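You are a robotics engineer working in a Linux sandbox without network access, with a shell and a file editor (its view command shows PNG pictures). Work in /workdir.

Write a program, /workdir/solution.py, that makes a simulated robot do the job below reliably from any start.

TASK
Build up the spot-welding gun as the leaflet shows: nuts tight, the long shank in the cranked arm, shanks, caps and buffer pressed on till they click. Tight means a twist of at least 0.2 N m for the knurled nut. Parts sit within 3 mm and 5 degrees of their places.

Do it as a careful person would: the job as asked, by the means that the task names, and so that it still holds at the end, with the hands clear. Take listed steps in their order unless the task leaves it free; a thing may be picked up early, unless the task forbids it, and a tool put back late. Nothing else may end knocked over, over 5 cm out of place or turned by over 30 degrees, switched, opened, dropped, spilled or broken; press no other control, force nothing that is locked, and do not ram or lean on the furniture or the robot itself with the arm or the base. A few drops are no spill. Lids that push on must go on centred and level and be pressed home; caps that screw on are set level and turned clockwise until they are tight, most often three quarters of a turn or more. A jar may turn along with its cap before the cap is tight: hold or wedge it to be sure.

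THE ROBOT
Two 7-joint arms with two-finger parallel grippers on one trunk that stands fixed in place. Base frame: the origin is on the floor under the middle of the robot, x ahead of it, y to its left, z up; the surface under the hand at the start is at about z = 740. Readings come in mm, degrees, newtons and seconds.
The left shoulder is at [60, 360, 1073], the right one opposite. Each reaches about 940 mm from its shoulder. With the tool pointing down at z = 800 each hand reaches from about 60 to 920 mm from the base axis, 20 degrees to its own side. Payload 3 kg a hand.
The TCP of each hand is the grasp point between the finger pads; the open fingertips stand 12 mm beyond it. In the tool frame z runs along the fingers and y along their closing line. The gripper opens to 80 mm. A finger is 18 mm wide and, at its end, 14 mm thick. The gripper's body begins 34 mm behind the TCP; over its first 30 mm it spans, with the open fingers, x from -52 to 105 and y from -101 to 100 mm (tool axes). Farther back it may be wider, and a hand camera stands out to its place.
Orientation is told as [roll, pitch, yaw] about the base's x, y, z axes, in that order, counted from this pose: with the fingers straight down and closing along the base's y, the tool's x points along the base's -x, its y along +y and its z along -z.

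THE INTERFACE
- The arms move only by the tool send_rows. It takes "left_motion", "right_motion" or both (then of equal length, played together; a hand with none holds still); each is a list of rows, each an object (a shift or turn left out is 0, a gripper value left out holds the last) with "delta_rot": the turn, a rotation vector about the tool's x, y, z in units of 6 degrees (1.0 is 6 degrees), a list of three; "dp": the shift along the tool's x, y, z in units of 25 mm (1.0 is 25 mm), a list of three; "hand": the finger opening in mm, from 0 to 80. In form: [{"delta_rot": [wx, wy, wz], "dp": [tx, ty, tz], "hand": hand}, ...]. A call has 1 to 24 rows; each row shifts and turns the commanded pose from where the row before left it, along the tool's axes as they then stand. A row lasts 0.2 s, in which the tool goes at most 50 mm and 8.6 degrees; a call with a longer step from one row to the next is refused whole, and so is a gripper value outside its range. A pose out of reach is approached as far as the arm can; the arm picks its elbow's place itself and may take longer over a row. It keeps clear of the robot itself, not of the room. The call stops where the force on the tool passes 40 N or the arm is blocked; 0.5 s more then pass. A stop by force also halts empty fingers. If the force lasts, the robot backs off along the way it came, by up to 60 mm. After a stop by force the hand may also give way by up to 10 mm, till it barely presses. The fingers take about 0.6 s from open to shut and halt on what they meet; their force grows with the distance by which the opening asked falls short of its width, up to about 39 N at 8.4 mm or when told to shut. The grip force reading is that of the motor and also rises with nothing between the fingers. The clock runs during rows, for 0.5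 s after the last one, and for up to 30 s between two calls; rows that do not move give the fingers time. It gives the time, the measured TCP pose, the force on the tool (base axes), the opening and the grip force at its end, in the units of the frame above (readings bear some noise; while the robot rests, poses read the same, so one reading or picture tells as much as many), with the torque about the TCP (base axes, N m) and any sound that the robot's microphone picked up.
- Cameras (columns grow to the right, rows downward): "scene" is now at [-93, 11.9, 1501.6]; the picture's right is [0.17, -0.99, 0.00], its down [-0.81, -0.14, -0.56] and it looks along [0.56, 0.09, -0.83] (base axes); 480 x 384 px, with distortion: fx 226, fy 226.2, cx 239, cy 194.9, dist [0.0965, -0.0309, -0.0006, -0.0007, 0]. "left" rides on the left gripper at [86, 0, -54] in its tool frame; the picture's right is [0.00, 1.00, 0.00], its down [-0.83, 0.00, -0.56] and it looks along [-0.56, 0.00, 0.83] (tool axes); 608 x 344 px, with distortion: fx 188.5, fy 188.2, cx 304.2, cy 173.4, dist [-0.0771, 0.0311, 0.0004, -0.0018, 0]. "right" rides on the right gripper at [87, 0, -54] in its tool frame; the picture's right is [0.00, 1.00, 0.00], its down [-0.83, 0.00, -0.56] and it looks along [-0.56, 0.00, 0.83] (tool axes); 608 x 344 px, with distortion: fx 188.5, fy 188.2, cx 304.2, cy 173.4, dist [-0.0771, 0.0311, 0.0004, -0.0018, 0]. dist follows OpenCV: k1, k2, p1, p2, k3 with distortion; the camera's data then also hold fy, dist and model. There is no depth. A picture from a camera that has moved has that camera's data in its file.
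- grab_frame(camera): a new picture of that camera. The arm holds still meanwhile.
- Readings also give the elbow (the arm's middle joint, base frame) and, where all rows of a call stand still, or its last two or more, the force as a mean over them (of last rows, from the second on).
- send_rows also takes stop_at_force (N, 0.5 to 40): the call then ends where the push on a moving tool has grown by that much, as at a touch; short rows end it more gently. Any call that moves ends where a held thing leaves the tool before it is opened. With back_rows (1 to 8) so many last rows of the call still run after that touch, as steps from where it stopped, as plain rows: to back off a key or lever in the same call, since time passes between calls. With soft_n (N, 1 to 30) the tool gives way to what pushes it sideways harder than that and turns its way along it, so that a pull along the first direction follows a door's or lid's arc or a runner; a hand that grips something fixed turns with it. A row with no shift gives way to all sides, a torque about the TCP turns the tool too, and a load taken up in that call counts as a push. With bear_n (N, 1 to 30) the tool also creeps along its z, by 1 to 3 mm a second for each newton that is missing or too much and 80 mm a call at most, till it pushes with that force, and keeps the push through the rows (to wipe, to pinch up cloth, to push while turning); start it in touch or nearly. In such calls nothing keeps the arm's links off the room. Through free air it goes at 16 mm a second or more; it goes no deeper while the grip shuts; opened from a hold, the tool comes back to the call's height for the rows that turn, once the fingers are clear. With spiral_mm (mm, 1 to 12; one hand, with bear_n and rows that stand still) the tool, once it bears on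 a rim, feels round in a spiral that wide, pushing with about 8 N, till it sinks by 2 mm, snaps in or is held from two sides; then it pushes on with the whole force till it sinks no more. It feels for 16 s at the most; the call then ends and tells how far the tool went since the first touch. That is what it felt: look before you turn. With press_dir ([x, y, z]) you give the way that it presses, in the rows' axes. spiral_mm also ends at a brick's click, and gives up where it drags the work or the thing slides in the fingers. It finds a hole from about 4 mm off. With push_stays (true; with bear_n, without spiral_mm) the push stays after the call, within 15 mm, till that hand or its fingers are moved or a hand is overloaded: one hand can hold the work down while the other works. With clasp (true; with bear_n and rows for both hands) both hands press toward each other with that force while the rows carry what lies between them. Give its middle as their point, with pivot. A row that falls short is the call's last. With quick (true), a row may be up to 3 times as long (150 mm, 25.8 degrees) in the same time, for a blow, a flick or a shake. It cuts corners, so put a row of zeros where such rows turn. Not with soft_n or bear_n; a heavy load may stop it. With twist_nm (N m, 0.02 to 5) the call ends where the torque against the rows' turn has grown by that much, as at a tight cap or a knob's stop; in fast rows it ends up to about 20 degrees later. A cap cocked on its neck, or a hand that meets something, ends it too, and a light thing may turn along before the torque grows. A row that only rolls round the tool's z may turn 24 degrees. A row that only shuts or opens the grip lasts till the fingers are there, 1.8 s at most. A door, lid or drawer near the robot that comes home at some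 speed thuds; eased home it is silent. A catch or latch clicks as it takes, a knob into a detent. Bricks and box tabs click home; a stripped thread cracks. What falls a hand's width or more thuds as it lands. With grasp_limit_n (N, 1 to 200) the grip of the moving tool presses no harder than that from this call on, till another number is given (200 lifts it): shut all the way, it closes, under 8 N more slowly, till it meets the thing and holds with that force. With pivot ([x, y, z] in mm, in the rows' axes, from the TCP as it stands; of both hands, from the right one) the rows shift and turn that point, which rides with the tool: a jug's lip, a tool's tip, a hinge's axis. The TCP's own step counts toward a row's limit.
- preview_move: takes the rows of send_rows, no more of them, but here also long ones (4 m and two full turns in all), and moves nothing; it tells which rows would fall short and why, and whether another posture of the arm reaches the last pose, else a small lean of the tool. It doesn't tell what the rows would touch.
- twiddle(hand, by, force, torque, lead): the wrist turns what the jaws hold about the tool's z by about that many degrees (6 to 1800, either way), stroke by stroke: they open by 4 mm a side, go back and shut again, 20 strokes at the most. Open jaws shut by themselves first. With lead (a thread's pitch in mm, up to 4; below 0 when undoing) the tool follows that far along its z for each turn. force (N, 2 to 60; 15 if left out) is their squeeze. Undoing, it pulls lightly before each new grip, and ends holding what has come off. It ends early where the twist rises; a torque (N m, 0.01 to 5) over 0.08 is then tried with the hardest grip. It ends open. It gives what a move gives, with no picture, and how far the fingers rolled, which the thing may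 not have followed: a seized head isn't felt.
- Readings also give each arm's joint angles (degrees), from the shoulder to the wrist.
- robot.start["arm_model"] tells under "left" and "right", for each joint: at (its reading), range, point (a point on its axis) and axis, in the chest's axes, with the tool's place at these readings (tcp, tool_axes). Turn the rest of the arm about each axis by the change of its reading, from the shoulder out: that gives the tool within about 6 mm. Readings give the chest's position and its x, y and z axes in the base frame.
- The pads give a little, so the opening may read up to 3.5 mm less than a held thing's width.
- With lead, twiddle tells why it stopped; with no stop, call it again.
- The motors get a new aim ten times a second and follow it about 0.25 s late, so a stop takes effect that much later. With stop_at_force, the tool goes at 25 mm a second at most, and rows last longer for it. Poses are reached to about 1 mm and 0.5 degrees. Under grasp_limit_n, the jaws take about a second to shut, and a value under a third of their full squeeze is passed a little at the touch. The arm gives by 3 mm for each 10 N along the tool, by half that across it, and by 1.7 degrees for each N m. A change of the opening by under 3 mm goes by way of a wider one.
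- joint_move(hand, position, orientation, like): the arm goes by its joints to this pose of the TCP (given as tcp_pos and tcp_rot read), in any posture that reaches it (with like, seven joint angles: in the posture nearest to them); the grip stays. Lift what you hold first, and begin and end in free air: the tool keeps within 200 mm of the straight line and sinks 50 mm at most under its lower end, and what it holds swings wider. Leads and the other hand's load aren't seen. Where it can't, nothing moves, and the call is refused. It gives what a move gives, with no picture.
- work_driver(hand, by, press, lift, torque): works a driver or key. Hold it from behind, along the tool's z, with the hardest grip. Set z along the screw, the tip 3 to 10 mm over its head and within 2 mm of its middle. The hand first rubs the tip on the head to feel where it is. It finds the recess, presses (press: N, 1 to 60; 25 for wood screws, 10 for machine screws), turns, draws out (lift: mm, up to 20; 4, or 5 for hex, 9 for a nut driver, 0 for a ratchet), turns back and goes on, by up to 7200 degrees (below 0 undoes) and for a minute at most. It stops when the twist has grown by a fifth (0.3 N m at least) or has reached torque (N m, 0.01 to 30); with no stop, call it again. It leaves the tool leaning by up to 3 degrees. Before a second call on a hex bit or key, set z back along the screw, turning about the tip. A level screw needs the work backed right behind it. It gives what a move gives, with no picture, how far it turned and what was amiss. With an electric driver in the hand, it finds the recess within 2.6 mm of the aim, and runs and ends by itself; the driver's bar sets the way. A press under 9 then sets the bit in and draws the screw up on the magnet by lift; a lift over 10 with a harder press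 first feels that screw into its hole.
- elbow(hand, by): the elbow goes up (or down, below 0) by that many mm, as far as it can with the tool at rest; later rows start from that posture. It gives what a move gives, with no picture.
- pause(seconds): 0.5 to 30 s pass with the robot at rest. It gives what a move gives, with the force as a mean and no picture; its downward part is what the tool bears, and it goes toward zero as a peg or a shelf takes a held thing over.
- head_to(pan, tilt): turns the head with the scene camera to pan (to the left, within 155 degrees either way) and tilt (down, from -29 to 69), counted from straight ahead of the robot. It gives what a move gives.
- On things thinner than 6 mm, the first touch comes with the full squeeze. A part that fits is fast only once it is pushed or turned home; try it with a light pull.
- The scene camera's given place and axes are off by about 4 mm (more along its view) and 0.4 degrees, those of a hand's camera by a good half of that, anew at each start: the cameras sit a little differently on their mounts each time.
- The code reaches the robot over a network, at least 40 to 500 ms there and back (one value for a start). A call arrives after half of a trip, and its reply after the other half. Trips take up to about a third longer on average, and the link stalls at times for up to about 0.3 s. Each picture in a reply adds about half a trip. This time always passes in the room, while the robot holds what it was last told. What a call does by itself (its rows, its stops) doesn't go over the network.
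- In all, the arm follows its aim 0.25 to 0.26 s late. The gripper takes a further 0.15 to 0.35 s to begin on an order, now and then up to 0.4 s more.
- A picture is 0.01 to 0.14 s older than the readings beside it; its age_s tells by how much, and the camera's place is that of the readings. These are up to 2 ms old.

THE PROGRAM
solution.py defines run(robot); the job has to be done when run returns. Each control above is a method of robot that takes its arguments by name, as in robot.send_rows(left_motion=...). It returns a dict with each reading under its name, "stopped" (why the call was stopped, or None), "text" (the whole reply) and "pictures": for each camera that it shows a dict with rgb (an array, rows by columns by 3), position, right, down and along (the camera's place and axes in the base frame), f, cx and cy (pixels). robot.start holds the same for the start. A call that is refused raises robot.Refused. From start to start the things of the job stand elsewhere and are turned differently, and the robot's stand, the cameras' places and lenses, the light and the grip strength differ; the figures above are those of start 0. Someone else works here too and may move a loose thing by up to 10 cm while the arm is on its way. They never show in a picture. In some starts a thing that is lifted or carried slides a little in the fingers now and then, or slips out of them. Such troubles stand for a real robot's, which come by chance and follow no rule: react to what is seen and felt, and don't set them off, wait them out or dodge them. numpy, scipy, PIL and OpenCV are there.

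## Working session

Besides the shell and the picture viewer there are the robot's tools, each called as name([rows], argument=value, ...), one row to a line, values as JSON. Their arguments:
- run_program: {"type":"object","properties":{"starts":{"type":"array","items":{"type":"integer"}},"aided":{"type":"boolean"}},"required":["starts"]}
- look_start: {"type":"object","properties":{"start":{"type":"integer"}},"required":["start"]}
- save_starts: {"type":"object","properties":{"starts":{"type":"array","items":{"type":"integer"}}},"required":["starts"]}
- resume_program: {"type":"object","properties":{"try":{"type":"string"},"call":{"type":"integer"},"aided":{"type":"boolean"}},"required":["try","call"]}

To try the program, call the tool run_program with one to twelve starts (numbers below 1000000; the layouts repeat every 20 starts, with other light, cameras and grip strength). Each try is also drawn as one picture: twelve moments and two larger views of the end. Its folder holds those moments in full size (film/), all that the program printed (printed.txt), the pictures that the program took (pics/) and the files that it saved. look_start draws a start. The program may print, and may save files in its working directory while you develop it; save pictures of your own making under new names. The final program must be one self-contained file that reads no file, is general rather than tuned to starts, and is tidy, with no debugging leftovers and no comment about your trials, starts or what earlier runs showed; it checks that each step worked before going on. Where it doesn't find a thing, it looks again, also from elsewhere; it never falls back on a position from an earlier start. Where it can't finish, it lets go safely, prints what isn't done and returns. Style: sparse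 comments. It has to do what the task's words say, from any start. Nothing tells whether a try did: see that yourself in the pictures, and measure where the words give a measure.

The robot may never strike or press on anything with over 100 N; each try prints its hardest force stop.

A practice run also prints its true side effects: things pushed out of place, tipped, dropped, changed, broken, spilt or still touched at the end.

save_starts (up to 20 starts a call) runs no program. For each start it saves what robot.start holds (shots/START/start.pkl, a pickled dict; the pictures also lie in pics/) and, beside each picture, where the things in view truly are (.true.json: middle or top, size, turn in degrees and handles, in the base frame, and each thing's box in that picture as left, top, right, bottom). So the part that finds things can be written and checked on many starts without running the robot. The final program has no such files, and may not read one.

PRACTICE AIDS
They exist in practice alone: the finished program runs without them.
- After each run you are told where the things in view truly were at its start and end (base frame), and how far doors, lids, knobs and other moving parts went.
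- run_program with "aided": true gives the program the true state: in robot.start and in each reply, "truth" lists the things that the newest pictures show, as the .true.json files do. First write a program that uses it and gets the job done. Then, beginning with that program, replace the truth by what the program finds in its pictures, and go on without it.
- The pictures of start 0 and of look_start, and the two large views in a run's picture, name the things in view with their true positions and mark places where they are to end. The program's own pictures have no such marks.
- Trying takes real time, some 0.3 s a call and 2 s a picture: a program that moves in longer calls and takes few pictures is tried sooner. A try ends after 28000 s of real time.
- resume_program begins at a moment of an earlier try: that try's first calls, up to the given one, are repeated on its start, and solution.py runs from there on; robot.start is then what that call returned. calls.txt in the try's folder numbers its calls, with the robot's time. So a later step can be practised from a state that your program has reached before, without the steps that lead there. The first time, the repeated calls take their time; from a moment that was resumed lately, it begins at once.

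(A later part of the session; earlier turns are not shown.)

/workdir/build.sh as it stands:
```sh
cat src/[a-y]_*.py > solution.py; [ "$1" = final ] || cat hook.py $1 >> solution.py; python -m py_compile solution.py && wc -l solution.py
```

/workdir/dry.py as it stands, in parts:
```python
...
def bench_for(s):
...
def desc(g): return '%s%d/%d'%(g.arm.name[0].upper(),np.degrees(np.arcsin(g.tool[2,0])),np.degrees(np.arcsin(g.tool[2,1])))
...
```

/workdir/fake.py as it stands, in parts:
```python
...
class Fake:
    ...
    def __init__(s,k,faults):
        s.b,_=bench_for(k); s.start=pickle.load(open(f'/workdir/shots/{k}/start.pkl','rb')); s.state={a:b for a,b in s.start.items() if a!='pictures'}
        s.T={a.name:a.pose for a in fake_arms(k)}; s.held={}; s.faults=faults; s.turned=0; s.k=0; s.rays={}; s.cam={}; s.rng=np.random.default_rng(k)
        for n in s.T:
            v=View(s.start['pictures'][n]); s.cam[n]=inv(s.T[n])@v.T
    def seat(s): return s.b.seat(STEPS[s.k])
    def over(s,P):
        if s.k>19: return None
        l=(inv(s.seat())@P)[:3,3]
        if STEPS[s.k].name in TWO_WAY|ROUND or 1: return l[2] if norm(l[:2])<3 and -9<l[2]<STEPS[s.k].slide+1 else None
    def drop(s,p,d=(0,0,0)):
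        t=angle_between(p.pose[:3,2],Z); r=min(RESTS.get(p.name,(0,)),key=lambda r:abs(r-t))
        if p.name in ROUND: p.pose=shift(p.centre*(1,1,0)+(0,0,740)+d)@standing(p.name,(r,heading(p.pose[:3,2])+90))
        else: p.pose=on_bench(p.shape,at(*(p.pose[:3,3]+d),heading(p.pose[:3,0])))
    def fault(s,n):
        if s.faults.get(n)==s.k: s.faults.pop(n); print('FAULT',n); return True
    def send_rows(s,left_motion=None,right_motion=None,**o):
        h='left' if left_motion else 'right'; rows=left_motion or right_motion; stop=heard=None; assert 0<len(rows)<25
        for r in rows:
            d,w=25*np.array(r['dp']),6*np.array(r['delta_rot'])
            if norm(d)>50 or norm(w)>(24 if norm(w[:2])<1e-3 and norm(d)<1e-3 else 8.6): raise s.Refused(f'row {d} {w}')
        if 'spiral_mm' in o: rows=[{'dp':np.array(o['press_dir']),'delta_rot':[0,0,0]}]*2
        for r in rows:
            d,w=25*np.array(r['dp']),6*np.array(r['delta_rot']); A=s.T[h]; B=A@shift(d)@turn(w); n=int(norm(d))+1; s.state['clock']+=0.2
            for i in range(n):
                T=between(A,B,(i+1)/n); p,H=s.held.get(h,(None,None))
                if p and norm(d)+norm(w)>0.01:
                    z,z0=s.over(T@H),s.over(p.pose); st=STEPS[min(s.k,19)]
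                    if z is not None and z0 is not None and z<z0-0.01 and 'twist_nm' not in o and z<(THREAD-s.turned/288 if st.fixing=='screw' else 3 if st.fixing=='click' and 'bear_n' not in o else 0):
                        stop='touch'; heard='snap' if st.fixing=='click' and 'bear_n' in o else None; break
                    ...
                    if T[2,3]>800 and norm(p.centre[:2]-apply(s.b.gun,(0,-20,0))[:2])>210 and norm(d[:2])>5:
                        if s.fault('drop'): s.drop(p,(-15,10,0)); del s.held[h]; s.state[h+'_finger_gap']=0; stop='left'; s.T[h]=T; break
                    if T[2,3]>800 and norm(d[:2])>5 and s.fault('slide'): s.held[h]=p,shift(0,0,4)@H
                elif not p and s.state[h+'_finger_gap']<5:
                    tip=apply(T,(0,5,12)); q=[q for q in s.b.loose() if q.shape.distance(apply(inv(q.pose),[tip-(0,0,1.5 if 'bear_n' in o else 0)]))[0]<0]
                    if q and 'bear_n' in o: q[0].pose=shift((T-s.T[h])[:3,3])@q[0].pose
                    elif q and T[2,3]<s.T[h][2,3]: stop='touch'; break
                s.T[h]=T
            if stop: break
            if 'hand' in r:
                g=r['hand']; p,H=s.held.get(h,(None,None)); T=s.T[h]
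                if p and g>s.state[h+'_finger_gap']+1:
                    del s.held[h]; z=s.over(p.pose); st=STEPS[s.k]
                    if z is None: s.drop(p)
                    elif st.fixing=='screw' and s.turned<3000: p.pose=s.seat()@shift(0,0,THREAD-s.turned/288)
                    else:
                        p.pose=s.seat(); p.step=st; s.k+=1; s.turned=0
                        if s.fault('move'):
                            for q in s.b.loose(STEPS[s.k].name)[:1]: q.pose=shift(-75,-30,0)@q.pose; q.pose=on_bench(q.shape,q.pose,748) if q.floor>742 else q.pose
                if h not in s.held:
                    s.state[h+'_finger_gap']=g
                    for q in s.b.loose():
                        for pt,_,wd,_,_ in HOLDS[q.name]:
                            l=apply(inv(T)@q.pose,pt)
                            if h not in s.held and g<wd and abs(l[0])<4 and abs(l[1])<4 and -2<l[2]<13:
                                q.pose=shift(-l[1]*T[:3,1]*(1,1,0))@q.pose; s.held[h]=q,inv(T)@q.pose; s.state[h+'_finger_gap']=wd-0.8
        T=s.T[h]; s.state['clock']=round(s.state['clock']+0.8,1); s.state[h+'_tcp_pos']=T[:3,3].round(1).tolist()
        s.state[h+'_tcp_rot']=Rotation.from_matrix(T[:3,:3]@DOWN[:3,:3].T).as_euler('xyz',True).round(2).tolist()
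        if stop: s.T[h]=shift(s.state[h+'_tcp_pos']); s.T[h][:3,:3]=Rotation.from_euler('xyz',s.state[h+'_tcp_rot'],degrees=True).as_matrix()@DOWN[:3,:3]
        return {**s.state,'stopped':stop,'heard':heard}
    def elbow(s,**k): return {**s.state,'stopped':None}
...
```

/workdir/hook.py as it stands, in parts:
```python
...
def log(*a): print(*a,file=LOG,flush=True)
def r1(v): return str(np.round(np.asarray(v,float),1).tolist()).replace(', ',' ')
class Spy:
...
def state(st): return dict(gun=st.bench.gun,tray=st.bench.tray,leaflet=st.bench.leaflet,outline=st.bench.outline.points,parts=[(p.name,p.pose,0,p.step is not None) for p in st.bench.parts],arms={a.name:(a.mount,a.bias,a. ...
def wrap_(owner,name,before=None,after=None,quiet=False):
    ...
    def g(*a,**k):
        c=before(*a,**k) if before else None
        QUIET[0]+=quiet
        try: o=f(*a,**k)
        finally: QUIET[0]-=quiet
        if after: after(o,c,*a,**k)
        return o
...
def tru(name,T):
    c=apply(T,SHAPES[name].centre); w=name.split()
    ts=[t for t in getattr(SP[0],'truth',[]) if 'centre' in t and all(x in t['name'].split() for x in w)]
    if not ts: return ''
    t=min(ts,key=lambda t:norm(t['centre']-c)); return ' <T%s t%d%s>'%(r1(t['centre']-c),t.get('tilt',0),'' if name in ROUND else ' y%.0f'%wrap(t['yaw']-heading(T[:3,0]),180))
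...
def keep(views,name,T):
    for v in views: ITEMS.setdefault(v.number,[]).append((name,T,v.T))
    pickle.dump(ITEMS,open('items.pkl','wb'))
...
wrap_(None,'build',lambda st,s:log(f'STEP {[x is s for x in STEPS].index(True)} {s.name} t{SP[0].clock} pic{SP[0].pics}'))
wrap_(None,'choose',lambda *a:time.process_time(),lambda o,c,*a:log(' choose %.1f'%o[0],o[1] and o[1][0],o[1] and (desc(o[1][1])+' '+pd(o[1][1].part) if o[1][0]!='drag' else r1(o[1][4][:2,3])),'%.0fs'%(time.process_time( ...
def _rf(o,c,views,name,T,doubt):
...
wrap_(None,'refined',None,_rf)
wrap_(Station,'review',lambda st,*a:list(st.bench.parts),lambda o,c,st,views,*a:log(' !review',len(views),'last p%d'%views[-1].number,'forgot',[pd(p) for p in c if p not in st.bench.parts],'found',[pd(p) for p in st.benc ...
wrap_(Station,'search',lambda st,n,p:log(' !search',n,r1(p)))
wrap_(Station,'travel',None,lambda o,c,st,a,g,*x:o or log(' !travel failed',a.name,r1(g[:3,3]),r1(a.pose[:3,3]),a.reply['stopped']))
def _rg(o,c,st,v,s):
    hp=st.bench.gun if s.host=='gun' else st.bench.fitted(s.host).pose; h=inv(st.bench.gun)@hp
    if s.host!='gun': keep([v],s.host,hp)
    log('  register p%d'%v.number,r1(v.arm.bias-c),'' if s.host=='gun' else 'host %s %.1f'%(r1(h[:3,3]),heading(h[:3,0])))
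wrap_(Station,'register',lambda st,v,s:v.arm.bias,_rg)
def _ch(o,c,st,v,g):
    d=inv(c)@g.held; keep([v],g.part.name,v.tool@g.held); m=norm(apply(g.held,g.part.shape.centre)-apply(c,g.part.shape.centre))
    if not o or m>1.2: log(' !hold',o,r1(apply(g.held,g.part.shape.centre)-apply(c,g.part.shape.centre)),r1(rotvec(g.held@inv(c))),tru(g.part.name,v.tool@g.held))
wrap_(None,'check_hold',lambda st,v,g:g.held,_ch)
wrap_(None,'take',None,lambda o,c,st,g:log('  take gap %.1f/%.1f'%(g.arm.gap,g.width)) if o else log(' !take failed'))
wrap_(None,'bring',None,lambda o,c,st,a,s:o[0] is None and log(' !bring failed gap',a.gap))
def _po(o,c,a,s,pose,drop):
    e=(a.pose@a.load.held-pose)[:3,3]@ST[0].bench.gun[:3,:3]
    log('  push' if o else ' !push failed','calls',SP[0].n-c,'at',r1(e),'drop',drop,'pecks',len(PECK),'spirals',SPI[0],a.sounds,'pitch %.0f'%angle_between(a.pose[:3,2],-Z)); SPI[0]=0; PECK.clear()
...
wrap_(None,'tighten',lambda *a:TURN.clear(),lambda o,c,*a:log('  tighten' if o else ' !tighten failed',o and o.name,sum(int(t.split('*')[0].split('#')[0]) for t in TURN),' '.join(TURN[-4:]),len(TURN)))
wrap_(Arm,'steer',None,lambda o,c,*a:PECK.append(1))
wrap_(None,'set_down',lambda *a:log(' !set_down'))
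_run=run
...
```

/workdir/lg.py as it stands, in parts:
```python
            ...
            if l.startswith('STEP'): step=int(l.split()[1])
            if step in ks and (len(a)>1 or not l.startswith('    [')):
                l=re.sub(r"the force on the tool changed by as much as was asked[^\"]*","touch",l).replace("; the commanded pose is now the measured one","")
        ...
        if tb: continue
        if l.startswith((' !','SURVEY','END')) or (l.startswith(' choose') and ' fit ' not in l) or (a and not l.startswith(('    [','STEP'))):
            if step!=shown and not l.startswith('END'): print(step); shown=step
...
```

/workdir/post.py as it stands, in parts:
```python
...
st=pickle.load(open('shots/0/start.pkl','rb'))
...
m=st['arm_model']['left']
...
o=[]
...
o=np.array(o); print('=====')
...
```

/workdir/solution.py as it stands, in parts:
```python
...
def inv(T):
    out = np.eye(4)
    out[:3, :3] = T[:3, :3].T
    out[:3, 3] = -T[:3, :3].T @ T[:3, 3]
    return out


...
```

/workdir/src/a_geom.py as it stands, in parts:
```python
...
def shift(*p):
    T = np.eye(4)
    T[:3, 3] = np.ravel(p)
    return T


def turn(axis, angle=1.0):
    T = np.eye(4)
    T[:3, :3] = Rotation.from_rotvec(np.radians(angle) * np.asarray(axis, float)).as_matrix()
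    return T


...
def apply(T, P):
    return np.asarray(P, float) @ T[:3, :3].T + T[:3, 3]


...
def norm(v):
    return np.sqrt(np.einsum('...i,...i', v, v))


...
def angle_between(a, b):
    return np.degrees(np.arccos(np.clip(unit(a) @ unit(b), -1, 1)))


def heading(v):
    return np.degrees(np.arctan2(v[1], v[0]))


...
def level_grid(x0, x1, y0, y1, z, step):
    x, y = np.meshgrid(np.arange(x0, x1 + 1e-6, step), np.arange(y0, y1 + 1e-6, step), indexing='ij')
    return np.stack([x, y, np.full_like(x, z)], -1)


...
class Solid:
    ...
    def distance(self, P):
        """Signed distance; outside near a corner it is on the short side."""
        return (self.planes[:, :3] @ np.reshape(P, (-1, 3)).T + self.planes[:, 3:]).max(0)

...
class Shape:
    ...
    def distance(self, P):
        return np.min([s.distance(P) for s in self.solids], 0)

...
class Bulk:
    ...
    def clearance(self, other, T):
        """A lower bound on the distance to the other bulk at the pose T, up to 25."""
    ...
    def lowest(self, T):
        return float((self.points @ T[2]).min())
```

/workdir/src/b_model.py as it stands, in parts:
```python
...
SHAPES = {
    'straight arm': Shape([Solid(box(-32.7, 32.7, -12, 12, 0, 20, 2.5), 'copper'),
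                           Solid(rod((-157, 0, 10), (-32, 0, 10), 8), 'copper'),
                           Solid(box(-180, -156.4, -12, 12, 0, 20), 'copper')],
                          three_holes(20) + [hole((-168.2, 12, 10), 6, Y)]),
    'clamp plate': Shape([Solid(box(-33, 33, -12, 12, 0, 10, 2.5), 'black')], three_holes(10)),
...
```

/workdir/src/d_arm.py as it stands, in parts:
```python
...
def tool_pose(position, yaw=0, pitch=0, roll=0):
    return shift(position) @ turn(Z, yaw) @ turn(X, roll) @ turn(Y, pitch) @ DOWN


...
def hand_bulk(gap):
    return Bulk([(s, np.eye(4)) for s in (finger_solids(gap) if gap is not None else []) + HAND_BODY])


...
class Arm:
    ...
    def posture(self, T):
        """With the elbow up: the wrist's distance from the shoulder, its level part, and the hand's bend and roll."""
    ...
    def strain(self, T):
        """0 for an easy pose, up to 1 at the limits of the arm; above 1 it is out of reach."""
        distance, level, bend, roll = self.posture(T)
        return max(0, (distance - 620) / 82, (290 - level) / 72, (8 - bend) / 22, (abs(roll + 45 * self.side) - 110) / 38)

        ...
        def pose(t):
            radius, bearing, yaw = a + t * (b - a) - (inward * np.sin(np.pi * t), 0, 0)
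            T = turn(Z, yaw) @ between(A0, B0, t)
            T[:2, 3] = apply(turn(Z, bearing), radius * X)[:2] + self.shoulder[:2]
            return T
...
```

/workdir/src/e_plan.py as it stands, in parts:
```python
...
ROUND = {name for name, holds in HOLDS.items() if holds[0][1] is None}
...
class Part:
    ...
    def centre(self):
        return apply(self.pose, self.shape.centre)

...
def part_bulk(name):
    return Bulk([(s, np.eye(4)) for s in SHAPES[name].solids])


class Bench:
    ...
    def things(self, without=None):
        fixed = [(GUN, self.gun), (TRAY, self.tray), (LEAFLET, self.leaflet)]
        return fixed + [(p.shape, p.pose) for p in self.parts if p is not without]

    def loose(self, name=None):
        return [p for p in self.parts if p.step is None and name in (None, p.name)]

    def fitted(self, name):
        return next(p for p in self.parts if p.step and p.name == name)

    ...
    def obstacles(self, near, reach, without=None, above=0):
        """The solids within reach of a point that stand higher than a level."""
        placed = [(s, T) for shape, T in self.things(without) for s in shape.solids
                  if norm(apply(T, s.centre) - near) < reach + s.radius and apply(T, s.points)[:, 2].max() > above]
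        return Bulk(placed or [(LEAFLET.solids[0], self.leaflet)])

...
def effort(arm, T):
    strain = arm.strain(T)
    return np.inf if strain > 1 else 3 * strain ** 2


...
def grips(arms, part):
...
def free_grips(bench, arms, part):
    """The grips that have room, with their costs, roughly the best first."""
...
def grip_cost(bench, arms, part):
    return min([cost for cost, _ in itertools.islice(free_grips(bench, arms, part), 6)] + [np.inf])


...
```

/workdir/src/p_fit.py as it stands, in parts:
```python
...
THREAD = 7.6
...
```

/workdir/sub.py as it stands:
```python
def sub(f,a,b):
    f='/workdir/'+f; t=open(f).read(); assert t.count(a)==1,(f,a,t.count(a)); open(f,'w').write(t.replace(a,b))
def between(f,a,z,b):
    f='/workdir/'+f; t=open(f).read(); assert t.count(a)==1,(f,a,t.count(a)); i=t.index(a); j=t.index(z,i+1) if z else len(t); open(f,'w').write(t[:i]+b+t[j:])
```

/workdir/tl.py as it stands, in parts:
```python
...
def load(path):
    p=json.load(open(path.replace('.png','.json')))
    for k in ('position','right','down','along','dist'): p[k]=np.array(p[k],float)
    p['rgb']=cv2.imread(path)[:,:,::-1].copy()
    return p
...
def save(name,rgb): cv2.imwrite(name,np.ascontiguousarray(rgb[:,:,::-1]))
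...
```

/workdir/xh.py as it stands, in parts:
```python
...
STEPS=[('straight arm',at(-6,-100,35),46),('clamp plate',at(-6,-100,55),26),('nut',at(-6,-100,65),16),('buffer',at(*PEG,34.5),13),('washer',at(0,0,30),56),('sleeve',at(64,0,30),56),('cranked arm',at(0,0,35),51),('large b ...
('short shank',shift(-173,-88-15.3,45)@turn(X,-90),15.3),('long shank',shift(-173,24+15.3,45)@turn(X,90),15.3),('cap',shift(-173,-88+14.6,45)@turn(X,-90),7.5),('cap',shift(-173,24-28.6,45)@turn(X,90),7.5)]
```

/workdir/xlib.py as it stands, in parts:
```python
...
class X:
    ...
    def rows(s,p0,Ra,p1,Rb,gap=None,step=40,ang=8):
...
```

```bash
cd /workdir && cat lay.py post.py | head -80; ls runs; cat > /tmp/h.py <<'EOF'
from sub import *
sub('hook.py',"'last p%d'%views[-1].number,","'last p%d'%(views[-1].number if views else 0),")
between('hook.py',"def _rg(o,c,st,v,s):","def _ch(",'''def _rg(o,c,st,v,name):
    if name!='gun':
        hp=st.bench.fitted(name).pose; h=inv(st.bench.gun)@hp; keep([v],name,hp)
        log('  register p%d'%v.number,'host %s %.1f'%(r1(h[:3,3]),heading(h[:3,0])),tru(name,hp))
wrap_(Station,'register',None,_rg)
wrap_(Station,'unwind',lambda st,a:log(' !unwind',a.name,r1(a.joints)))
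''')
between('hook.py',"def _po(o,c,a,s,pose,drop):","TURN=[]",'''def _po(o,c,a,s,pose,drop,firm):
    e=(inv(pose)@a.pose@a.load.held)[:3,3]
    log('  push' if o and not PECK else ' !push' if o else ' !push failed','calls',SP[0].n-c,'at',r1(e),'drop',drop,'misses',' '.join(PECK),a.sounds,'pitch %.0f'%angle_between(a.pose[:3,2],-Z)); PECK.clear(); POSE[0]=None
PECK=[]; POSE=[None]
def _pb(a,s,pose,*x): POSE[0]=pose; return SP[0].n
wrap_(None,'push_on',_pb,_po)
wrap_(None,'next_spot',None,lambda o,c,centre,m:PECK.append(r1(m[-1])))
def _in(o,c,a,*offs):
    if not offs: REST[0]=o
    if POSE[0] is not None and a.load: log('    . at',r1((inv(POSE[0])@a.pose@a.load.held)[:3,3]),'F',r1((o-REST[0])@POSE[0][:3,:3]),a.sounds or '')
REST=[0]
wrap_(Arm,'inch',None,_in)
def _hs(o,c,views,shape,seat,top):
    name=next(n for n in SHAPES if SHAPES[n] is shape)
    if not QUIET[0]: keep(views,name,o[1]); log('  seen' if len(views)==1 else ' !seen',[v.number for v in views],'h%.1f q%.2f'%((inv(seat)@o[1])[2,3],o[0]),tru(name,seat))
wrap_(None,'height_seen',None,_hs)
wrap_(None,'lies_flat',None,lambda o,c,*a:o or log(' !not flat'))
wrap_(None,'press_home',None,lambda o,c,st,p,s:log('  press' if o else ' !press failed',o and o.name,st.sounds))
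wrap_(None,'swing_crank',lambda st:SP[0].n,lambda o,c,st:log('  swing calls',SP[0].n-c))
wrap_(None,'make_fast',None,lambda o,c,st,a,p,s:log('  fast' if o else ' !not fast',st.sounds))
''')
sub('hook.py',"wrap_(Arm,'steer',None,lambda o,c,*a:PECK.append(1))\n","")
sub('hook.py',"wrap_(None,'take',None,lambda o,c,st,g:log('  take gap %.1f/%.1f'%(g.arm.gap,g.width))","wrap_(None,'take',None,lambda o,c,st,g:log('  take gap %.1f/%.1f q%.2f'%(g.arm.gap,g.width,g.quality),tru(g.part.name,g.part.pose))")
sub('hook.py',"if not o or m>1.2: log(' !hold',o,","log(' !hold' if not o or m>1.5 else '  hold','p%d'%v.number,o,")
sub('hook.py',"def _ch(o,c,st,v,g):\n    d=","def _ch(o,c,st,v,g):\n    d=")
sub('lg.py',"not l.startswith('    [')","not l.startswith('    ')")
sub('lg.py',"not l.startswith(('    [','STEP'))","not l.startswith(('    ','STEP'))")
sub('lg.py',"(len(a)>1 or not l.startswith('    '))","(not l.startswith('    ') or a[1:]==['v'] and l[4]=='[' or a[1:]==['i'] and l[4]=='.')")
EOF
python /tmp/h.py && sh build.sh; grep -n "sounds\|heard" runs/013*/log.txt | head -5
```

```text
from tr import *
FIX=pickle.load(open('fix.pkl','rb'))
def fake_arms(s):
    class Fake: start=pickle.load(open(f'shots/{s%20}/start.pkl','rb')); Refused=Exception
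    return Arm(Fake,'left',[]),Arm(Fake,'right',[])
def layout(s):
    L,R=fake_arms(s); g,tr,lf=FIX[s]
    G=at(496+50*round((g[0,3]-496)/50),90+50*round((g[1,3]-93)/50),740,-90); d=shift(G[:3,3]-g[:3,3])
    b=Bench(G,d@tr,d@lf); b.parts=[Part(n,T) for n,T in truth(s)]
    for p in b.parts:
        if abs(p.pose[2,2])<0.99: p.pose=shift(0,0,740-p.floor)@p.pose
        if p.name=='washer': b.tray=shift(p.pose[:3,3]*(1,1,0)-apply(b.tray,(-67,66,0))*(1,1,0))@b.tray
    for n,x,y,k in (('short shank',-72.5,-82.4,-1),('long shank',-25,-31,1),('cap',24,-70.3,-1),('cap',71.5,-50,1)):
        b.parts.append(Part(n,b.tray@shift(x,y,16.3)@turn(X,90*k)))
    return b,L,R
from dev import *
import re,glob
rows=[]
for f in glob.glob('runs/01[123]*/log.txt'):
    for l in open(f):
        m=re.search(r'\] ([lr]) \S+ .*? t[\d.]+ \[([^]]*)\] r\[([^]]*)\].* q\[([^]]*)\]',l)
        if m: rows.append((m[1],*[np.array(x.split(),float) for x in m.groups()[1:]]))
st=pickle.load(open('shots/0/start.pkl','rb'))
class R: start=st
A={'l':Arm(R,'left'),'r':Arm(R,'right')}
out=[]
for h,p,r,q in rows[::3]:
    T=shift(p); T[:3,:3]=Rotation.from_euler('xyz',r,degrees=True).as_matrix()@DOWN[:3,:3]
    d,roll=A[h].posture(T); out.append((d,roll,*q,norm((p-A[h].shoulder)[:2]),p[2],A[h].side,angle_between(T[:3,2],-Z)))
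out=np.array(out); print(len(out))
for lo in range(200,740,20):
    s=out[(out[:,0]>=lo)&(out[:,0]<lo+20)]
    if len(s): print(lo,len(s),'q4 %.0f..%.0f'%(s[:,5].min(),s[:,5].max()),'q2 %.0f..%.0f'%(s[:,3].min(),s[:,3].max()),'q6 %.0f..%.0f'%(s[:,7].min(),s[:,7].max()),'q3 %.0f..%.0f'%(s[:,4].min(),s[:,4].max()))
print(out[out[:,5]>168].round(0)[::3])
m=st['arm_model']['left']
for k,v in (m.items() if isinstance(m,dict) else enumerate(m)): print(k,v)
def planar(a,T):
    axis=T[:3,2]; fl=T[:3,3]-207*axis-a.shoulder; out=unit(fl*(1,1,0)); lean=math.atan2(axis@out,-axis[2]); side=math.degrees(math.asin(axis@np.cross(Z,out)))
    r=norm(fl[:2])-88*math.cos(lean); z=fl[2]-88*math.sin(lean); d=min(max(math.hypot(r,z),70),719)
    dip=math.acos((d*d+392.8**2-326.6**2)/(2*d*392.8))+0.211-math.atan2(z,r)
    return 90-math.degrees(dip+lean),side,r,math.degrees(lean)
o=[]
for h,p,r,q in rows:
    T=shift(p); T[:3,:3]=Rotation.from_euler('xyz',r,degrees=True).as_matrix()@DOWN[:3,:3]
    o.append((*planar(A[h],T),*q))
o=np.array(o); print('=====')
for lo in range(-50,60,10):
  for t0,t1 in ((0,4),(4,12),(12,22),(22,70)):
    s=o[(o[:,0]>=lo)&(o[:,0]<lo+10)&(abs(o[:,1])>=t0)&(abs(o[:,1])<t1)]
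    if len(s): print('bend',lo,'side',t0,len(s),'|q5| med %.0f max %.0f'%(np.median(abs(s[:,8])),abs(s[:,8]).max()),'|q3| med %.0f max %.0f'%(np.median(abs(s[:,6])),abs(s[:,6]).max()),'q6 med %.0f'%np.median(s[:,9]),'r %.0f'%np.median(s[:,2]))
002_start5
003_start0
004_start0
005_start0
006_start0
007_start0
008_start0
009_start0
009_start2
009_start5
009_start7
010_start1
010_start10
010_start11
010_start3
010_start4
010_start6
010_start8
010_start9
011_start0
011_start1
011_start4
011_start6
012_start12
012_start13
012_start14
012_start15
012_start16
012_start17
012_start18
012_start19
013_start10
013_start12
013_start14
013_start15
013_start17
013_start19
013_start5
013_start9
f0
f2
2234 solution.py
runs/013_start10/log.txt:434:    [364] l 3  t616.0 [569.9 415.3 796.5] r[0.1 0.2 0.1] F[1.3 -0.5 -2.4] M[0.05 -0.01 0.01] gap 14.9 gf 13.1 q[18 26 -21 133 22 24 -22] {'heard': 'snap'}
runs/013_start10/log.txt:552:    [426] l 3  t696.4 [581.1 415.2 793.8] r[0.0 -0.3 -0.4] F[9.0 1.0 2.4] M[0.07 -0.07 0.08] gap 15.1 gf 12.7 q[17 28 -21 131 23 24 -23] {'heard': 'snap'}
runs/013_start10/log.txt:575:    [437] l 3  t709.5 [583.2 414.7 793.6] r[0.0 0.1 -0.5] F[-0.2 -0.7 0.2] M[0.02 0.02 -0.02] gap 15.1 gf 13.1 q[17 28 -21 130 23 25 -23] {'heard': 'pop'}
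runs/013_start10/log.txt:589:    [443] l 3  t716.7 [581.0 415.6 793.4] r[0.0 -0.1 -0.4] F[1.5 -1.0 3.6] M[0.01 -0.07 0.07] gap 15.1 gf 12.8 q[17 28 -21 131 23 25 -23] {'heard': 'snap'}
runs/013_start12/log.txt:360:    [292] l 3  t510.2 [521.0 314.9 795.9] r[-0.3 0.0 -0.2] F[1.5 1.0 -0.7] M[-0.05 -0.07 -0.02] gap 14.9 gf 14.4 q[-15 20 17 143 -18 18 18] {'heard': 'snap'}
```

```bash
cd /workdir && cat > /tmp/h.py <<'EOF'
from sub import *
between('fake.py',"    def over(s,P):","    def drop(",'''    def over(s,P):
        if s.k>19: return None
        l=(inv(s.seat())@P)[:3,3]
        return l[2] if norm(l[:2])<3 and -12<l[2]<STEPS[s.k].gates[0]+1 else None
    def contact(s,h,T,o):
        "the way out of a contact, in mm"
        p,H=s.held.get(h,(None,None)); st=STEPS[min(s.k,19)]
        if p:
            z=s.over(T@H)
            if z is not None and 'twist_nm' not in o:
                lim=THREAD-s.turned/288 if st.fixing=='screw' else 2.5 if st.fixing=='click' and not s.clicked else 0
                if st.fixing=='click' and not s.clicked and (lim-z)*3.3>(10 if st.name=='cap' else 5): s.clicked=True; s.heard='snap'; lim=0
                return max(lim-z,0)*s.seat()[:3,2]
            return max(0,739.8-apply(T@H,p.shape.points)[:,2].min())*Z
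        if s.state[h+'_finger_gap']<5:
            for q in s.b.parts:
                if q.step and q.step.fixing=='click':
                    L=apply(inv(q.pose)@T,level_grid(-9,9,0,14,12,1).reshape(-1,3).tolist()+level_grid(-9,9,0,14,6,1).reshape(-1,3).tolist()); top=q.shape.points[:,2].max(); L=L[(norm(L[:,:2])<4)&(L[:,2]>top-7)]
                    if len(L) and L[:,2].min()<top: return (top-L[:,2].min())*q.pose[:3,2]
        return 0*Z
    def joint_move(s,hand,position,orientation,like):
        s.T[hand]=s.C[hand]=tool_pose(position,orientation[2]); return s.send_rows(**{hand+'_motion':[{'dp':[0,0,0],'delta_rot':[0,0,0]}]})
''')
between('fake.py',"        if 'spiral_mm' in o: rows=","            if stop: break",'''        s.heard=None; F0=norm(s.F[h])
        for r in rows:
            d,w=25*np.array(r['dp']),6*np.array(r['delta_rot']); A=s.C[h]; B=A@shift(d)@turn(w); n=int(norm(d))+1; s.state['clock']+=0.2
            for i in range(n):
                s.C[h]=between(A,B,(i+1)/n); out=s.contact(h,s.C[h],o); T=shift(out)@s.C[h]; s.F[h]=3.3*out; p,H=s.held.get(h,(None,None))
                if norm(s.F[h])-F0>o.get('stop_at_force',40): stop='touch'
                if p and norm(d)+norm(w)>0.01:
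                    if 'twist_nm' in o:
                        if s.turned>2150+(25 if o['twist_nm']>.2 else 0): stop='twist'; s.turned+=1000*(o['twist_nm']>.2); break
                        s.turned+=w[2]/n
                    p.pose=T@H
                    if T[2,3]>800 and norm(p.centre[:2]-apply(s.b.gun,(0,-20,0))[:2])>210 and norm(d[:2])>5:
                        if s.fault('drop'): s.drop(p,(-15,10,0)); del s.held[h]; s.state[h+'_finger_gap']=0; stop='left'; s.T[h]=T; break
                    if T[2,3]>800 and norm(d[:2])>5 and s.fault('slide'): s.held[h]=p,shift(0,0,4)@H
                elif not p and s.state[h+'_finger_gap']<5:
                    tip=apply(T,(0,5,12)); q=[q for q in s.b.loose() if q.shape.distance(apply(inv(q.pose),[tip-(0,0,1.5 if 'bear_n' in o else 0)]))[0]<0]
                    if q and 'bear_n' in o: q[0].pose=shift((T-s.T[h])[:3,3])@q[0].pose
                    elif q and T[2,3]<s.T[h][2,3]: stop='touch'; break
                s.T[h]=T
                if stop: break
''')
sub('fake.py',"p.pose=s.seat(); p.step=st; s.k+=1; s.turned=0","p.pose=s.seat(); p.step=st; s.k+=1; s.turned=0; s.clicked=False")
sub('fake.py',"s.held={}; s.faults","s.C=dict(s.T); s.F={h:0*Z for h in s.T}; s.clicked=False; s.held={}; s.faults")
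sub('fake.py',"        return {**s.state,'stopped':stop,'heard':heard}","        if stop: s.C[h]=s.T[h]; s.F[h]=0*Z\n        s.state[h+'_force']=s.F[h].round(1).tolist()\n        return {**s.state,'stopped':stop,'heard':s.heard}")
EOF
python /tmp/h.py; export OMP_NUM_THREADS=1; (time python fake.py 0) > /tmp/f0.out 2>&1 &
cd /workdir && cat > /tmp/d.py <<'EOF'
import sys; sys.path.insert(0,'/workdir')
from dry import *
def upto(s,k):
    b,arms=bench_for(s)
    for st in STEPS[:k]:
        t=b.seat(st); p=min(b.loose(st.name),key=lambda p:-p.pose[2,2]*500+norm(p.centre-t[:3,3])); p.pose=t; p.step=st
    return b,arms
if __name__=='__main__':
  for s,k in ((2,7),(3,7),(7,5),(7,8),(7,15),(13,1),(18,15),(19,16)):
    b,arms=upto(s,k); st=STEPS[k]
    for p in b.loose(st.name):
        gs=list(grips(arms,p)); around=b.obstacles(p.centre,260,p,p.floor+1)
        ok=list(itertools.islice(free_grips(b,arms,p),400))
        print(s,k,p.name,p.centre.round(),'gunframe',apply(inv(b.gun),p.centre).round(),'tilt %.0f'%angle_between(p.pose[:3,2],Z),'grips',len(gs),'free',len(ok),[(round(c,1),desc(g)) for c,g in sorted(ok,key=lambda o:o[0])[:3]],'post',[np.round(a.posture(tool_pose(p.centre,heading(p.centre-a.shoulder)))).tolist() for a in arms],'target',b.seat(st)[:3,3].round())
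EOF
OMP_NUM_THREADS=1 python /tmp/d.py
```

```text
2 7 large bush [686. 144. 752.] gunframe [-105.  139.   13.] tilt 180 grips 385 free 23 [(np.float64(3.3), 'L24/0'), (np.float64(4.1), 'L24/0'), (np.float64(4.2), 'R24/0')] post [[585.0, 574.0, 33.0, 0.0], [725.0, 716.0, 53.0, 0.0]] target [546.  39. 775.]
3 7 large bush [ 645. -196.  752.] gunframe [336. 100.  12.] tilt 180 grips 383 free 215 [(np.float64(0.7), 'R0/0'), (np.float64(0.7), 'R0/0'), (np.float64(1.0), 'R0/0')] post [[728.0, 719.0, 53.0, 0.0], [532.0, 520.0, 27.0, 0.0]] target [545. 140. 775.]
7 5 sleeve [864. 146. 750.] gunframe [ 94. 117.  10.] tilt 90 grips 60 free 0 [] post [[753.0, 744.0, 53.0, 0.0], [870.0, 862.0, 53.0, 0.0]] target [747. 176. 770.]
7 8 small bush [849.  -7. 747.] gunframe [248. 103.   7.] tilt 0 grips 20 free 0 [] post [[791.0, 782.0, 53.0, 0.0], [785.0, 776.0, 53.0, 0.0]] target [809. 232. 785.]
7 15 nut [ 581. -174.  747.] gunframe [ 415. -166.    8.] tilt 0 grips 787 free 400 [(np.float64(0.0), 'R0/0'), (np.float64(0.0), 'R0/0'), (np.float64(0.0), 'R0/0')] post [[669.0, 658.0, 43.0, 0.0], [480.0, 465.0, 21.0, 0.0]] target [779. 300. 799.]
13 1 clamp plate [526. 272. 745.] gunframe [-182. -120.    5.] tilt 0 grips 118 free 0 [] post [[405.0, 386.0, 12.0, 0.0], [707.0, 697.0, 49.0, 0.0]] target [546.  96. 795.]
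18 15 nut [ 384. -273.  747.] gunframe [ 413. -212.    7.] tilt 0 grips 768 free 400 [(np.float64(0.1), 'L0/0'), (np.float64(0.1), 'L0/0'), (np.float64(0.1), 'L0/0')] post [[634.0, 623.0, 38.0, 0.0], [275.0, 247.0, -3.0, 0.0]] target [628. 200. 799.]
19 16 short shank [ 550. -132.  756.] gunframe [222. -96.  16.] tilt 90 grips 68 free 0 [] post [[616.0, 606.0, 37.0, 0.0], [466.0, 453.0, 20.0, 0.0]] target [543. 264. 785.]
```

```bash
cd /workdir && cat > /tmp/e.py <<'EOF'
import sys; sys.path.insert(0,'/workdir'); sys.path.insert(0,'/tmp')
from d import *
def why(s,k,n=8):
    b,arms=upto(s,k); st=STEPS[k]
    for p in b.loose(st.name):
        around=b.obstacles(p.centre,260,p,p.floor+1); rows=[]
        for g in grips(arms,p):
            cl=[around.clearance(hand_bulk(round(g.width+5)),shift(0,0,h)@g.tool) for h in (0,12,26,45)]
            low=hand_bulk(None).lowest(g.tool)-p.floor
            own=hand_bulk(round(g.width + 2) if p.name in ROUND else None).clearance(part_bulk(p.name), g.held)
            rows.append((min(min(cl),low-2,own+.7),desc(g),'y%.0f'%(heading(g.tool[:3,1])-90),np.round(cl,1),'low %.1f own %.1f strain %.2f'%(low,own,g.arm.strain(g.tool))))
        print(s,k,p.name,'leaflet',apply(inv(b.leaflet),p.centre).round(),'tray',apply(inv(b.tray),p.centre).round(),'axis',p.pose[:3,2])
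        for r in sorted(rows,key=lambda r:-r[0])[:n]: print('   ',*r[1:])
if __name__=='__main__':
  for a in sys.argv[1:]: why(*map(int,a.split(':')))
EOF
OMP_NUM_THREADS=1 python /tmp/e.py 7:5 7:8 13:1 19:16; cat /tmp/f0.out
```

```text
7 5 sleeve leaflet [ 29. -52.  10.] tray [-249.  137.   10.] axis [0.98 0.18 0.  ]
    L-17/-5 y10 [-9.8 -1.6  7.3 18.3] low 26.7 own 1.3 strain 0.98
    L-24/-5 y10 [-11.7  -4.7   2.   15.5] low 14.9 own 1.3 strain 0.81
    L9/11 y-170 [-13.5  -8.1   0.7   8.6] low 31.6 own 1.3 strain 0.97
    L-9/-11 y10 [-13.5  -8.1   0.7   8.6] low 31.6 own 1.3 strain 0.97
    L-24/-5 y10 [-15.   -7.9   0.5  12.9] low 14.9 own 1.3 strain 0.86
    L17/-5 y-170 [-15.7  -8.8  -1.1  10.2] low 33.8 own 1.3 strain 1.00
    L-17/5 y10 [-15.7  -8.8  -0.3  10.2] low 26.7 own 1.3 strain 1.00
    L-18/0 y10 [-16.   -7.6   5.1  12.2] low 26.4 own 1.3 strain 0.96
7 8 small bush leaflet [182. -71.   7.] tray [-95. 126.   7.] axis [0. 0. 1.]
    R31/0 y-165 [-4.1  2.3  9.8 13.4] low 21.5 own 1.1 strain 1.00
    R38/0 y-165 [-5.6  1.8  8.7 13.3] low 13.0 own 1.1 strain 0.90
    L-36/0 y-30 [-8.5 -8.5  4.2 21.8] low -1.6 own 1.1 strain 1.00
    R-36/0 y15 [-9.3 -2.5  9.1 13.4] low -1.6 own 1.1 strain 0.94
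    R-36/0 y30 [-9.3  2.7 11.4 13.1] low -1.6 own 1.1 strain 0.93
    R-36/0 y45 [-9.3 -7.6  0.9 19.7] low -1.6 own 1.1 strain 1.00
    R52/0 y-165 [-10.6  -8.3   3.4  13.1] low -2.8 own 1.1 strain 0.85
    R52/0 y-120 [-10.6   1.4  10.4  22.4] low -2.8 own 1.1 strain 0.99
13 1 clamp plate leaflet [-131. -275.    5.] tray [-499.  -85.    5.] axis [0. 0. 1.]
    L31/0 y62 [-2.7  3.5 -4.  -1.9] low 18.4 own 25.0 strain 0.00
    L-31/0 y-118 [-2.3  3.2 -4.  -2.1] low 4.2 own 25.0 strain 0.00
    R18/0 y-208 [-4.1  6.9  6.9 20.2] low 33.4 own 25.0 strain 1.00
    R-18/0 y-28 [-4.1  6.9  6.9 20.2] low 26.4 own 25.0 strain 1.00
    L-25/0 y-118 [-0.1  1.7 -4.2 -3.6] low 14.6 own 25.0 strain 0.00
    L24/0 y62 [-0.1  1.7 -4.2 -3.6] low 26.1 own 25.0 strain 0.00
    L-10/0 y-28 [-5.1  6.7  7.6 19.4] low 39.5 own 25.0 strain 0.46
    L-18/0 y-118 [-1.1 -0.3 -4.5 -5.3] low 26.4 own 25.0 strain 0.00
19 16 short shank leaflet [  93. -283.   16.] tray [-72. -64.  16.] axis [ 0.99 -0.13  0.  ]
    L0/-11 y-188 [ 0.1 11.9 22.4 25. ] low 33.6 own 1.1 strain 0.32
    R0/-11 y-188 [ 0.1 11.9 22.4 25. ] low 33.6 own 1.1 strain 0.52
    L0/11 y-7 [ 0.1 11.9 22.4 25. ] low 33.6 own 1.1 strain 0.32
    R0/11 y-7 [ 0.1 11.9 22.4 25. ] low 33.6 own 1.1 strain 0.00
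    L0/6 y-7 [-7.3  4.6 18.5 25. ] low 40.3 own 1.1 strain 0.18
    R0/6 y-7 [-7.3  4.6 18.5 25. ] low 40.3 own 1.1 strain 0.00
    L0/-5 y-188 [-7.3  4.6 18.5 25. ] low 40.3 own 1.1 strain 0.18
    R0/-5 y-188 [-7.3  4.6 18.5 25. ] low 40.3 own 1.1 strain 0.19
```

```bash
cd /workdir && cat > plan_view.py <<'EOF'
from dev import *
COLS={'steel':(150,150,150),'white':(240,240,240),'silver':(190,190,190),'grey':(105,105,105),'black':(30,30,30),'copper':(200,120,74),'brass':(200,180,66),'red':(200,50,50),'green':(55,140,56),None:(255,255,200)}
def top_view(b,c=None,w=560,s=0.45,extra=(),label=''):
    c=b.gun[:2,3] if c is None else np.array(c[:2]); im=np.full((w,w,3),(90,105,120),np.uint8)
    px=lambda P:(np.c_[w/2-(P[:,1]-c[1])*s,w/2-(P[:,0]-c[0])*s]*8).astype(np.int32)
    L=[(apply(T,so.points),so.paint) for sh,T in b.things() for so in sh.solids]
    for P,paint in sorted(L,key=lambda l:l[0][:,2].max()):
        h=cv2.convexHull(px(P)); cv2.fillConvexPoly(im,h,COLS[paint],cv2.LINE_AA,3); cv2.polylines(im,[h],True,(0,0,0),1,cv2.LINE_AA,3)
    for sols,T in extra:
        for so in sols: cv2.polylines(im,[cv2.convexHull(px(apply(T,so.points)))],True,(0,255,0),1,cv2.LINE_AA,3)
    cv2.putText(im,label,(4,16),0,0.5,(255,255,0),1); return im
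EOF
cat > /tmp/g.py <<'EOF'
import sys; sys.path.insert(0,'/workdir'); sys.path.insert(0,'/tmp')
from d import *
import plan_view as pv
ims=[]
for s,k,n in ((7,5,'sleeve'),(13,1,'clamp plate'),(19,16,'short shank')):
    b,arms=upto(s,k); ims.append(pv.top_view(b,b.loose(n)[0].centre,w=520,s=1.1,label=f'{s} {n}'))
save(np.hstack(ims),'v/a.png') if 0 else cv2.imwrite('/workdir/v/a.png',np.hstack(ims)[...,::-1])
EOF
OMP_NUM_THREADS=1 python /tmp/g.py; cat /tmp/f0.out
```

```text
(no output)
```

View /workdir/v/a.png

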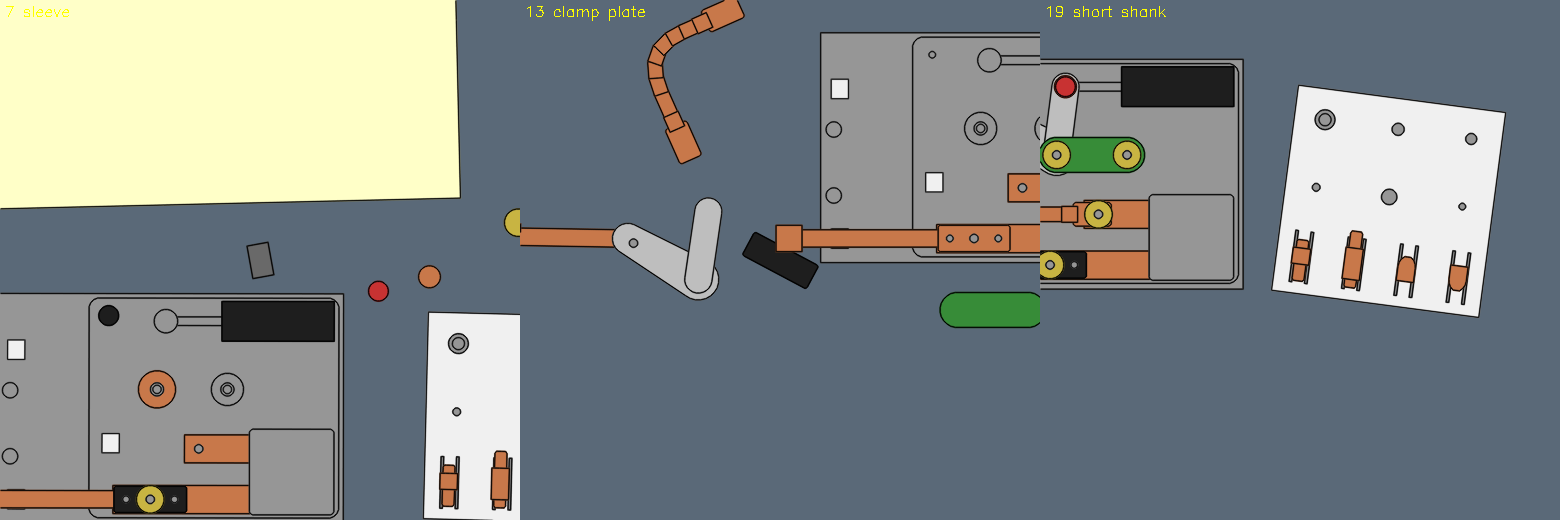

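```bash
cd /workdir && grep -n -A22 "def posture" bak/src012/d_arm.py; grep -n -A32 "^def grip_poses" bak/src012/e_plan.py; grep -n -A16 "^def room_cost" bak/src012/e_plan.py; grep -n "PITCHES =" bak/src012/e_plan.py; cat /tmp/f0.out; python lg.py f0 | tail -30
```

```text
75:    def posture(self, T):
76-        """With the elbow up: the wrist's distance from the shoulder, and the hand's roll."""
77-        ahead, side, axis = T[:3, :3].T
78-        flange = T[:3, 3] - 207 * axis - self.shoulder
79-        forearm = flange * (1, 1, 0)
80-        for _ in range(3):
81-            back = forearm @ axis * axis - forearm
82-            x, y, z = (flange + 88 / math.hypot(*back, 1e-6) * back).tolist()
83-            distance, level = math.hypot(x, y, z), math.hypot(x, y, 1e-6)
84-            d = min(max(distance, 70), 719)
85-            dip = math.acos((d * d + 392.8 ** 2 - 326.6 ** 2) / (2 * d * 392.8)) + 0.211 - math.atan2(z, level)
86-            forearm = np.array([math.cos(dip) * x / level, math.cos(dip) * y / level, -math.sin(dip)])
87-        return distance, wrap(math.degrees(math.atan2(side @ back, ahead @ back)) + 45 * self.side) - 45 * self.side
88-
89-    def strain(self, T):
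90-        """0 for an easy pose, up to 1 at the limits of the arm; above 1 it is out of reach."""
91-        distance, roll = self.posture(T)
92-        return max(0, (distance - 620) / 82, (300 - distance) / 65, (abs(roll + 45 * self.side) - 110) / 38)
93-
94-    def awkwardness(self, T):
95-        """A cost for a rolled wrist, and for poses like those in which something went wrong before."""
96-        alike = sum(norm(T[:3, 3] - M[:3, 3]) < 20 and np.trace(T[:3, :3].T @ M[:3, :3]) > 2.8 for M in self.mishaps)
97-        return 0.3 * (self.posture(T)[1] / 90) ** 2 + 2 * alike
148:def grip_poses(part, pose, point, closing):
149-    """The tool's poses with its fingers on either side of the point, and the cost of their lean."""
150-    axis = pose[:3, 2]
151-    if closing is not None:
152-        yaws = heading(pose[:3, :3] @ closing) + np.array([-90, 90])
153-    else:
154-        yaws = heading(axis) + np.array([0, 180]) if part.lying else range(0, 360, 15)
155-    for yaw, pitch, roll in itertools.product(yaws, PITCHES, (0, 6, -6, 11, -11) if part.lying else (0,)):
156-        yield turned_about(tool_pose(point, yaw, pitch), point, axis, roll), (pitch / 28) ** 2 + 0.3 * (pitch < 0) + abs(roll) / 8
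157-
158-
159-def grips(arms, part):
160-    poses, floor = [part.pose], part.floor
161-    if part.name == 'sleeve' and part.lying:
162-        poses.append(turned_about(part.pose, part.centre, Z, 180))
163-    for pose, (point, closing, width, past, cost) in itertools.product(poses, HOLDS[part.name]):
164-        for tool, lean in grip_poses(part, pose, apply(pose, point), closing):
165-            corner = 9 * abs(tool[2, 0]) + (width / 2 + 18) * abs(tool[2, 1])
166-            depth = min(past, (tool[2, 3] - floor - 0.7 - corner) / -tool[2, 2])
167-            if depth > (2 if part.lying else -1):
168-                tool = tool @ shift(0, 0, depth - 12)
169-                for arm in arms:
170-                    total = cost + lean + (past - depth) / 4 + effort(arm, tool) + arm.awkwardness(tool)
171-                    if total < np.inf:
172-                        yield Grip(arm, part, pose, tool, width, total)
173-
174-
175-def room_cost(around, floor, tool, width, slack):
176-    """The cost of the hand's nearness to other things, and the widest of the openings that is safe there."""
177-    best = np.inf, width + slack[-1]
178-    if hand_bulk(None).lowest(tool) > floor + 3:
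179-        for extra in slack:
180-            cost = crowding(around.clearance(hand_bulk(round(width + extra)), tool)) + (slack[0] - extra) / 6
175:def room_cost(around, floor, tool, width, slack):
176-    """The cost of the hand's nearness to other things, and the widest of the openings that is safe there."""
177-    best = np.inf, width + slack[-1]
178-    if hand_bulk(None).lowest(tool) > floor + 3:
179-        for extra in slack:
180-            cost = crowding(around.clearance(hand_bulk(round(width + extra)), tool)) + (slack[0] - extra) / 6
181-            best = min(best, (cost, width + extra))
182-            if cost < 0.5:
183-                break
184-    return best
185-
186-
187-def grip_room(around, grip):
188-    part = grip.part
189-    if part.name in ROUND and hand_bulk(round(grip.width + 2)).clearance(part_bulk(part.name), grip.held) < 0.3:
190-        return np.inf
191-    cost, grip.opening = room_cost(around, part.floor, grip.tool, grip.width, (14, 9, 5))
40:PITCHES = (0, 10, -10, 18, -18, 25, -25, 32, -31, 39, -36, 45, 52)
== f0
SURVEY gun [495.4 90.6 739.3] missing [] cpu 55
STEP 0 straight arm t70.8 pic20
 choose inf None None 0s
STEP 1 clamp plate t129.0 pic25
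 choose inf None None 0s
STEP 2 nut t175.2 pic29
 choose inf None None 0s
... at STEP 2 nut t175.2 pic29
```

```bash
cd /workdir && cat > /tmp/h.py <<'EOF'
from sub import *
sub('src/d_arm.py',"(distance - 620) / 82","(distance - 622) / 90")
sub('src/e_plan.py',"else 3 * strain ** 2","else 2 * strain ** 2 + 2 * strain ** 6")
sub('hook.py',"lambda o,c,*a:log(' choose %.1f'%o[0]","lambda o,c,*a:a[2] and log(' choose %.1f'%o[0]")
EOF
python /tmp/h.py
cat > /tmp/g.py <<'EOF'
import sys; sys.path.insert(0,'/workdir'); sys.path.insert(0,'/tmp')
from e import *
import plan_view as pv
ims=[]
for s in (7,18):
    b,arms=upto(s,0); ims.append(pv.top_view(b,None,w=700,s=0.6,label=f'{s}'))
    now=[(p,grip_cost(b,arms,p)) for p in b.parts]
    for st in STEPS:
        q=Part(st.name,b.seat(st)); q.step=st; b.parts.append(q)
    for p,c in now:
        c2=grip_cost(b,arms,p)
        if c2>3: print(s,p.name,apply(inv(b.gun),p.centre).round(),'%.1f -> %.1f'%(c,c2))
cv2.imwrite('/workdir/v/a.png',np.hstack(ims)[...,::-1])
why(7,5,4); why(7,8,4)
EOF
OMP_NUM_THREADS=1 python /tmp/g.py; cat /tmp/f0.out; python lg.py f0 | grep -v "choose inf"| tail
```

```text
7 shunt [-457.   35.    9.] 7.3 -> 7.3
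7 straight arm [ -55. -187.   11.] 3.9 -> inf
7 pin [201.  90.  19.] 7.1 -> 7.1
7 nut [328. 152.   8.] 8.2 -> 8.2
7 small bush [248. 103.   7.] inf -> inf
7 sleeve [ 94. 117.  10.] inf -> inf
18 side plate [ -31. -175.    5.] 5.0 -> inf
18 nut [  67. -132.    8.] inf -> inf
18 buffer [341.  73.   9.] inf -> inf
7 5 sleeve leaflet [ 29. -52.  10.] tray [-249.  137.   10.] axis [0.98 0.18 0.  ]
    L-9/-5 y10 [-9.4 -3.9  2.6 13.1] low 37.5 own 1.3 strain 0.97
    L9/6 y-170 [-9.4 -7.4  2.6 13.1] low 37.5 own 1.3 strain 0.97
    L-17/-5 y10 [-9.8 -1.6  7.3 18.3] low 26.7 own 1.3 strain 0.87
    L9/11 y-170 [-10.   -4.6   1.8  12.5] low 31.6 own 1.3 strain 0.90
7 8 small bush leaflet [182. -71.   7.] tray [-95. 126.   7.] axis [0. 0. 1.]
    R-31/0 y30 [-0.2 10.8 11.4 13.8] low 7.5 own 1.1 strain 0.90
    R45/0 y-120 [-2.1  8.5 16.5 25. ] low 5.6 own 1.1 strain 0.97
    L32/0 y-210 [-2.6  4.5 12.6 22.8] low 21.5 own 1.1 strain 0.94
    R-31/0 y15 [-4.1  2.4 10.  13.4] low 7.5 own 1.1 strain 0.90
fitted 20

real	3m7.886s
user	3m3.550s
sys	0m2.021s
STEP 11 nut t763.4 pic72
STEP 12 nut t906.2 pic76
STEP 13 shunt t1039.8 pic80
STEP 14 nut t1082.2 pic85
STEP 15 nut t1236.2 pic89
STEP 16 short shank t1386.2 pic95
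STEP 17 long shank t1426.6 pic99
STEP 18 cap t1468.2 pic103
STEP 19 cap t1539.6 pic107
END calls 1012 pics 111 sim 1616.8 real 184 cpu 185 MB 323
```

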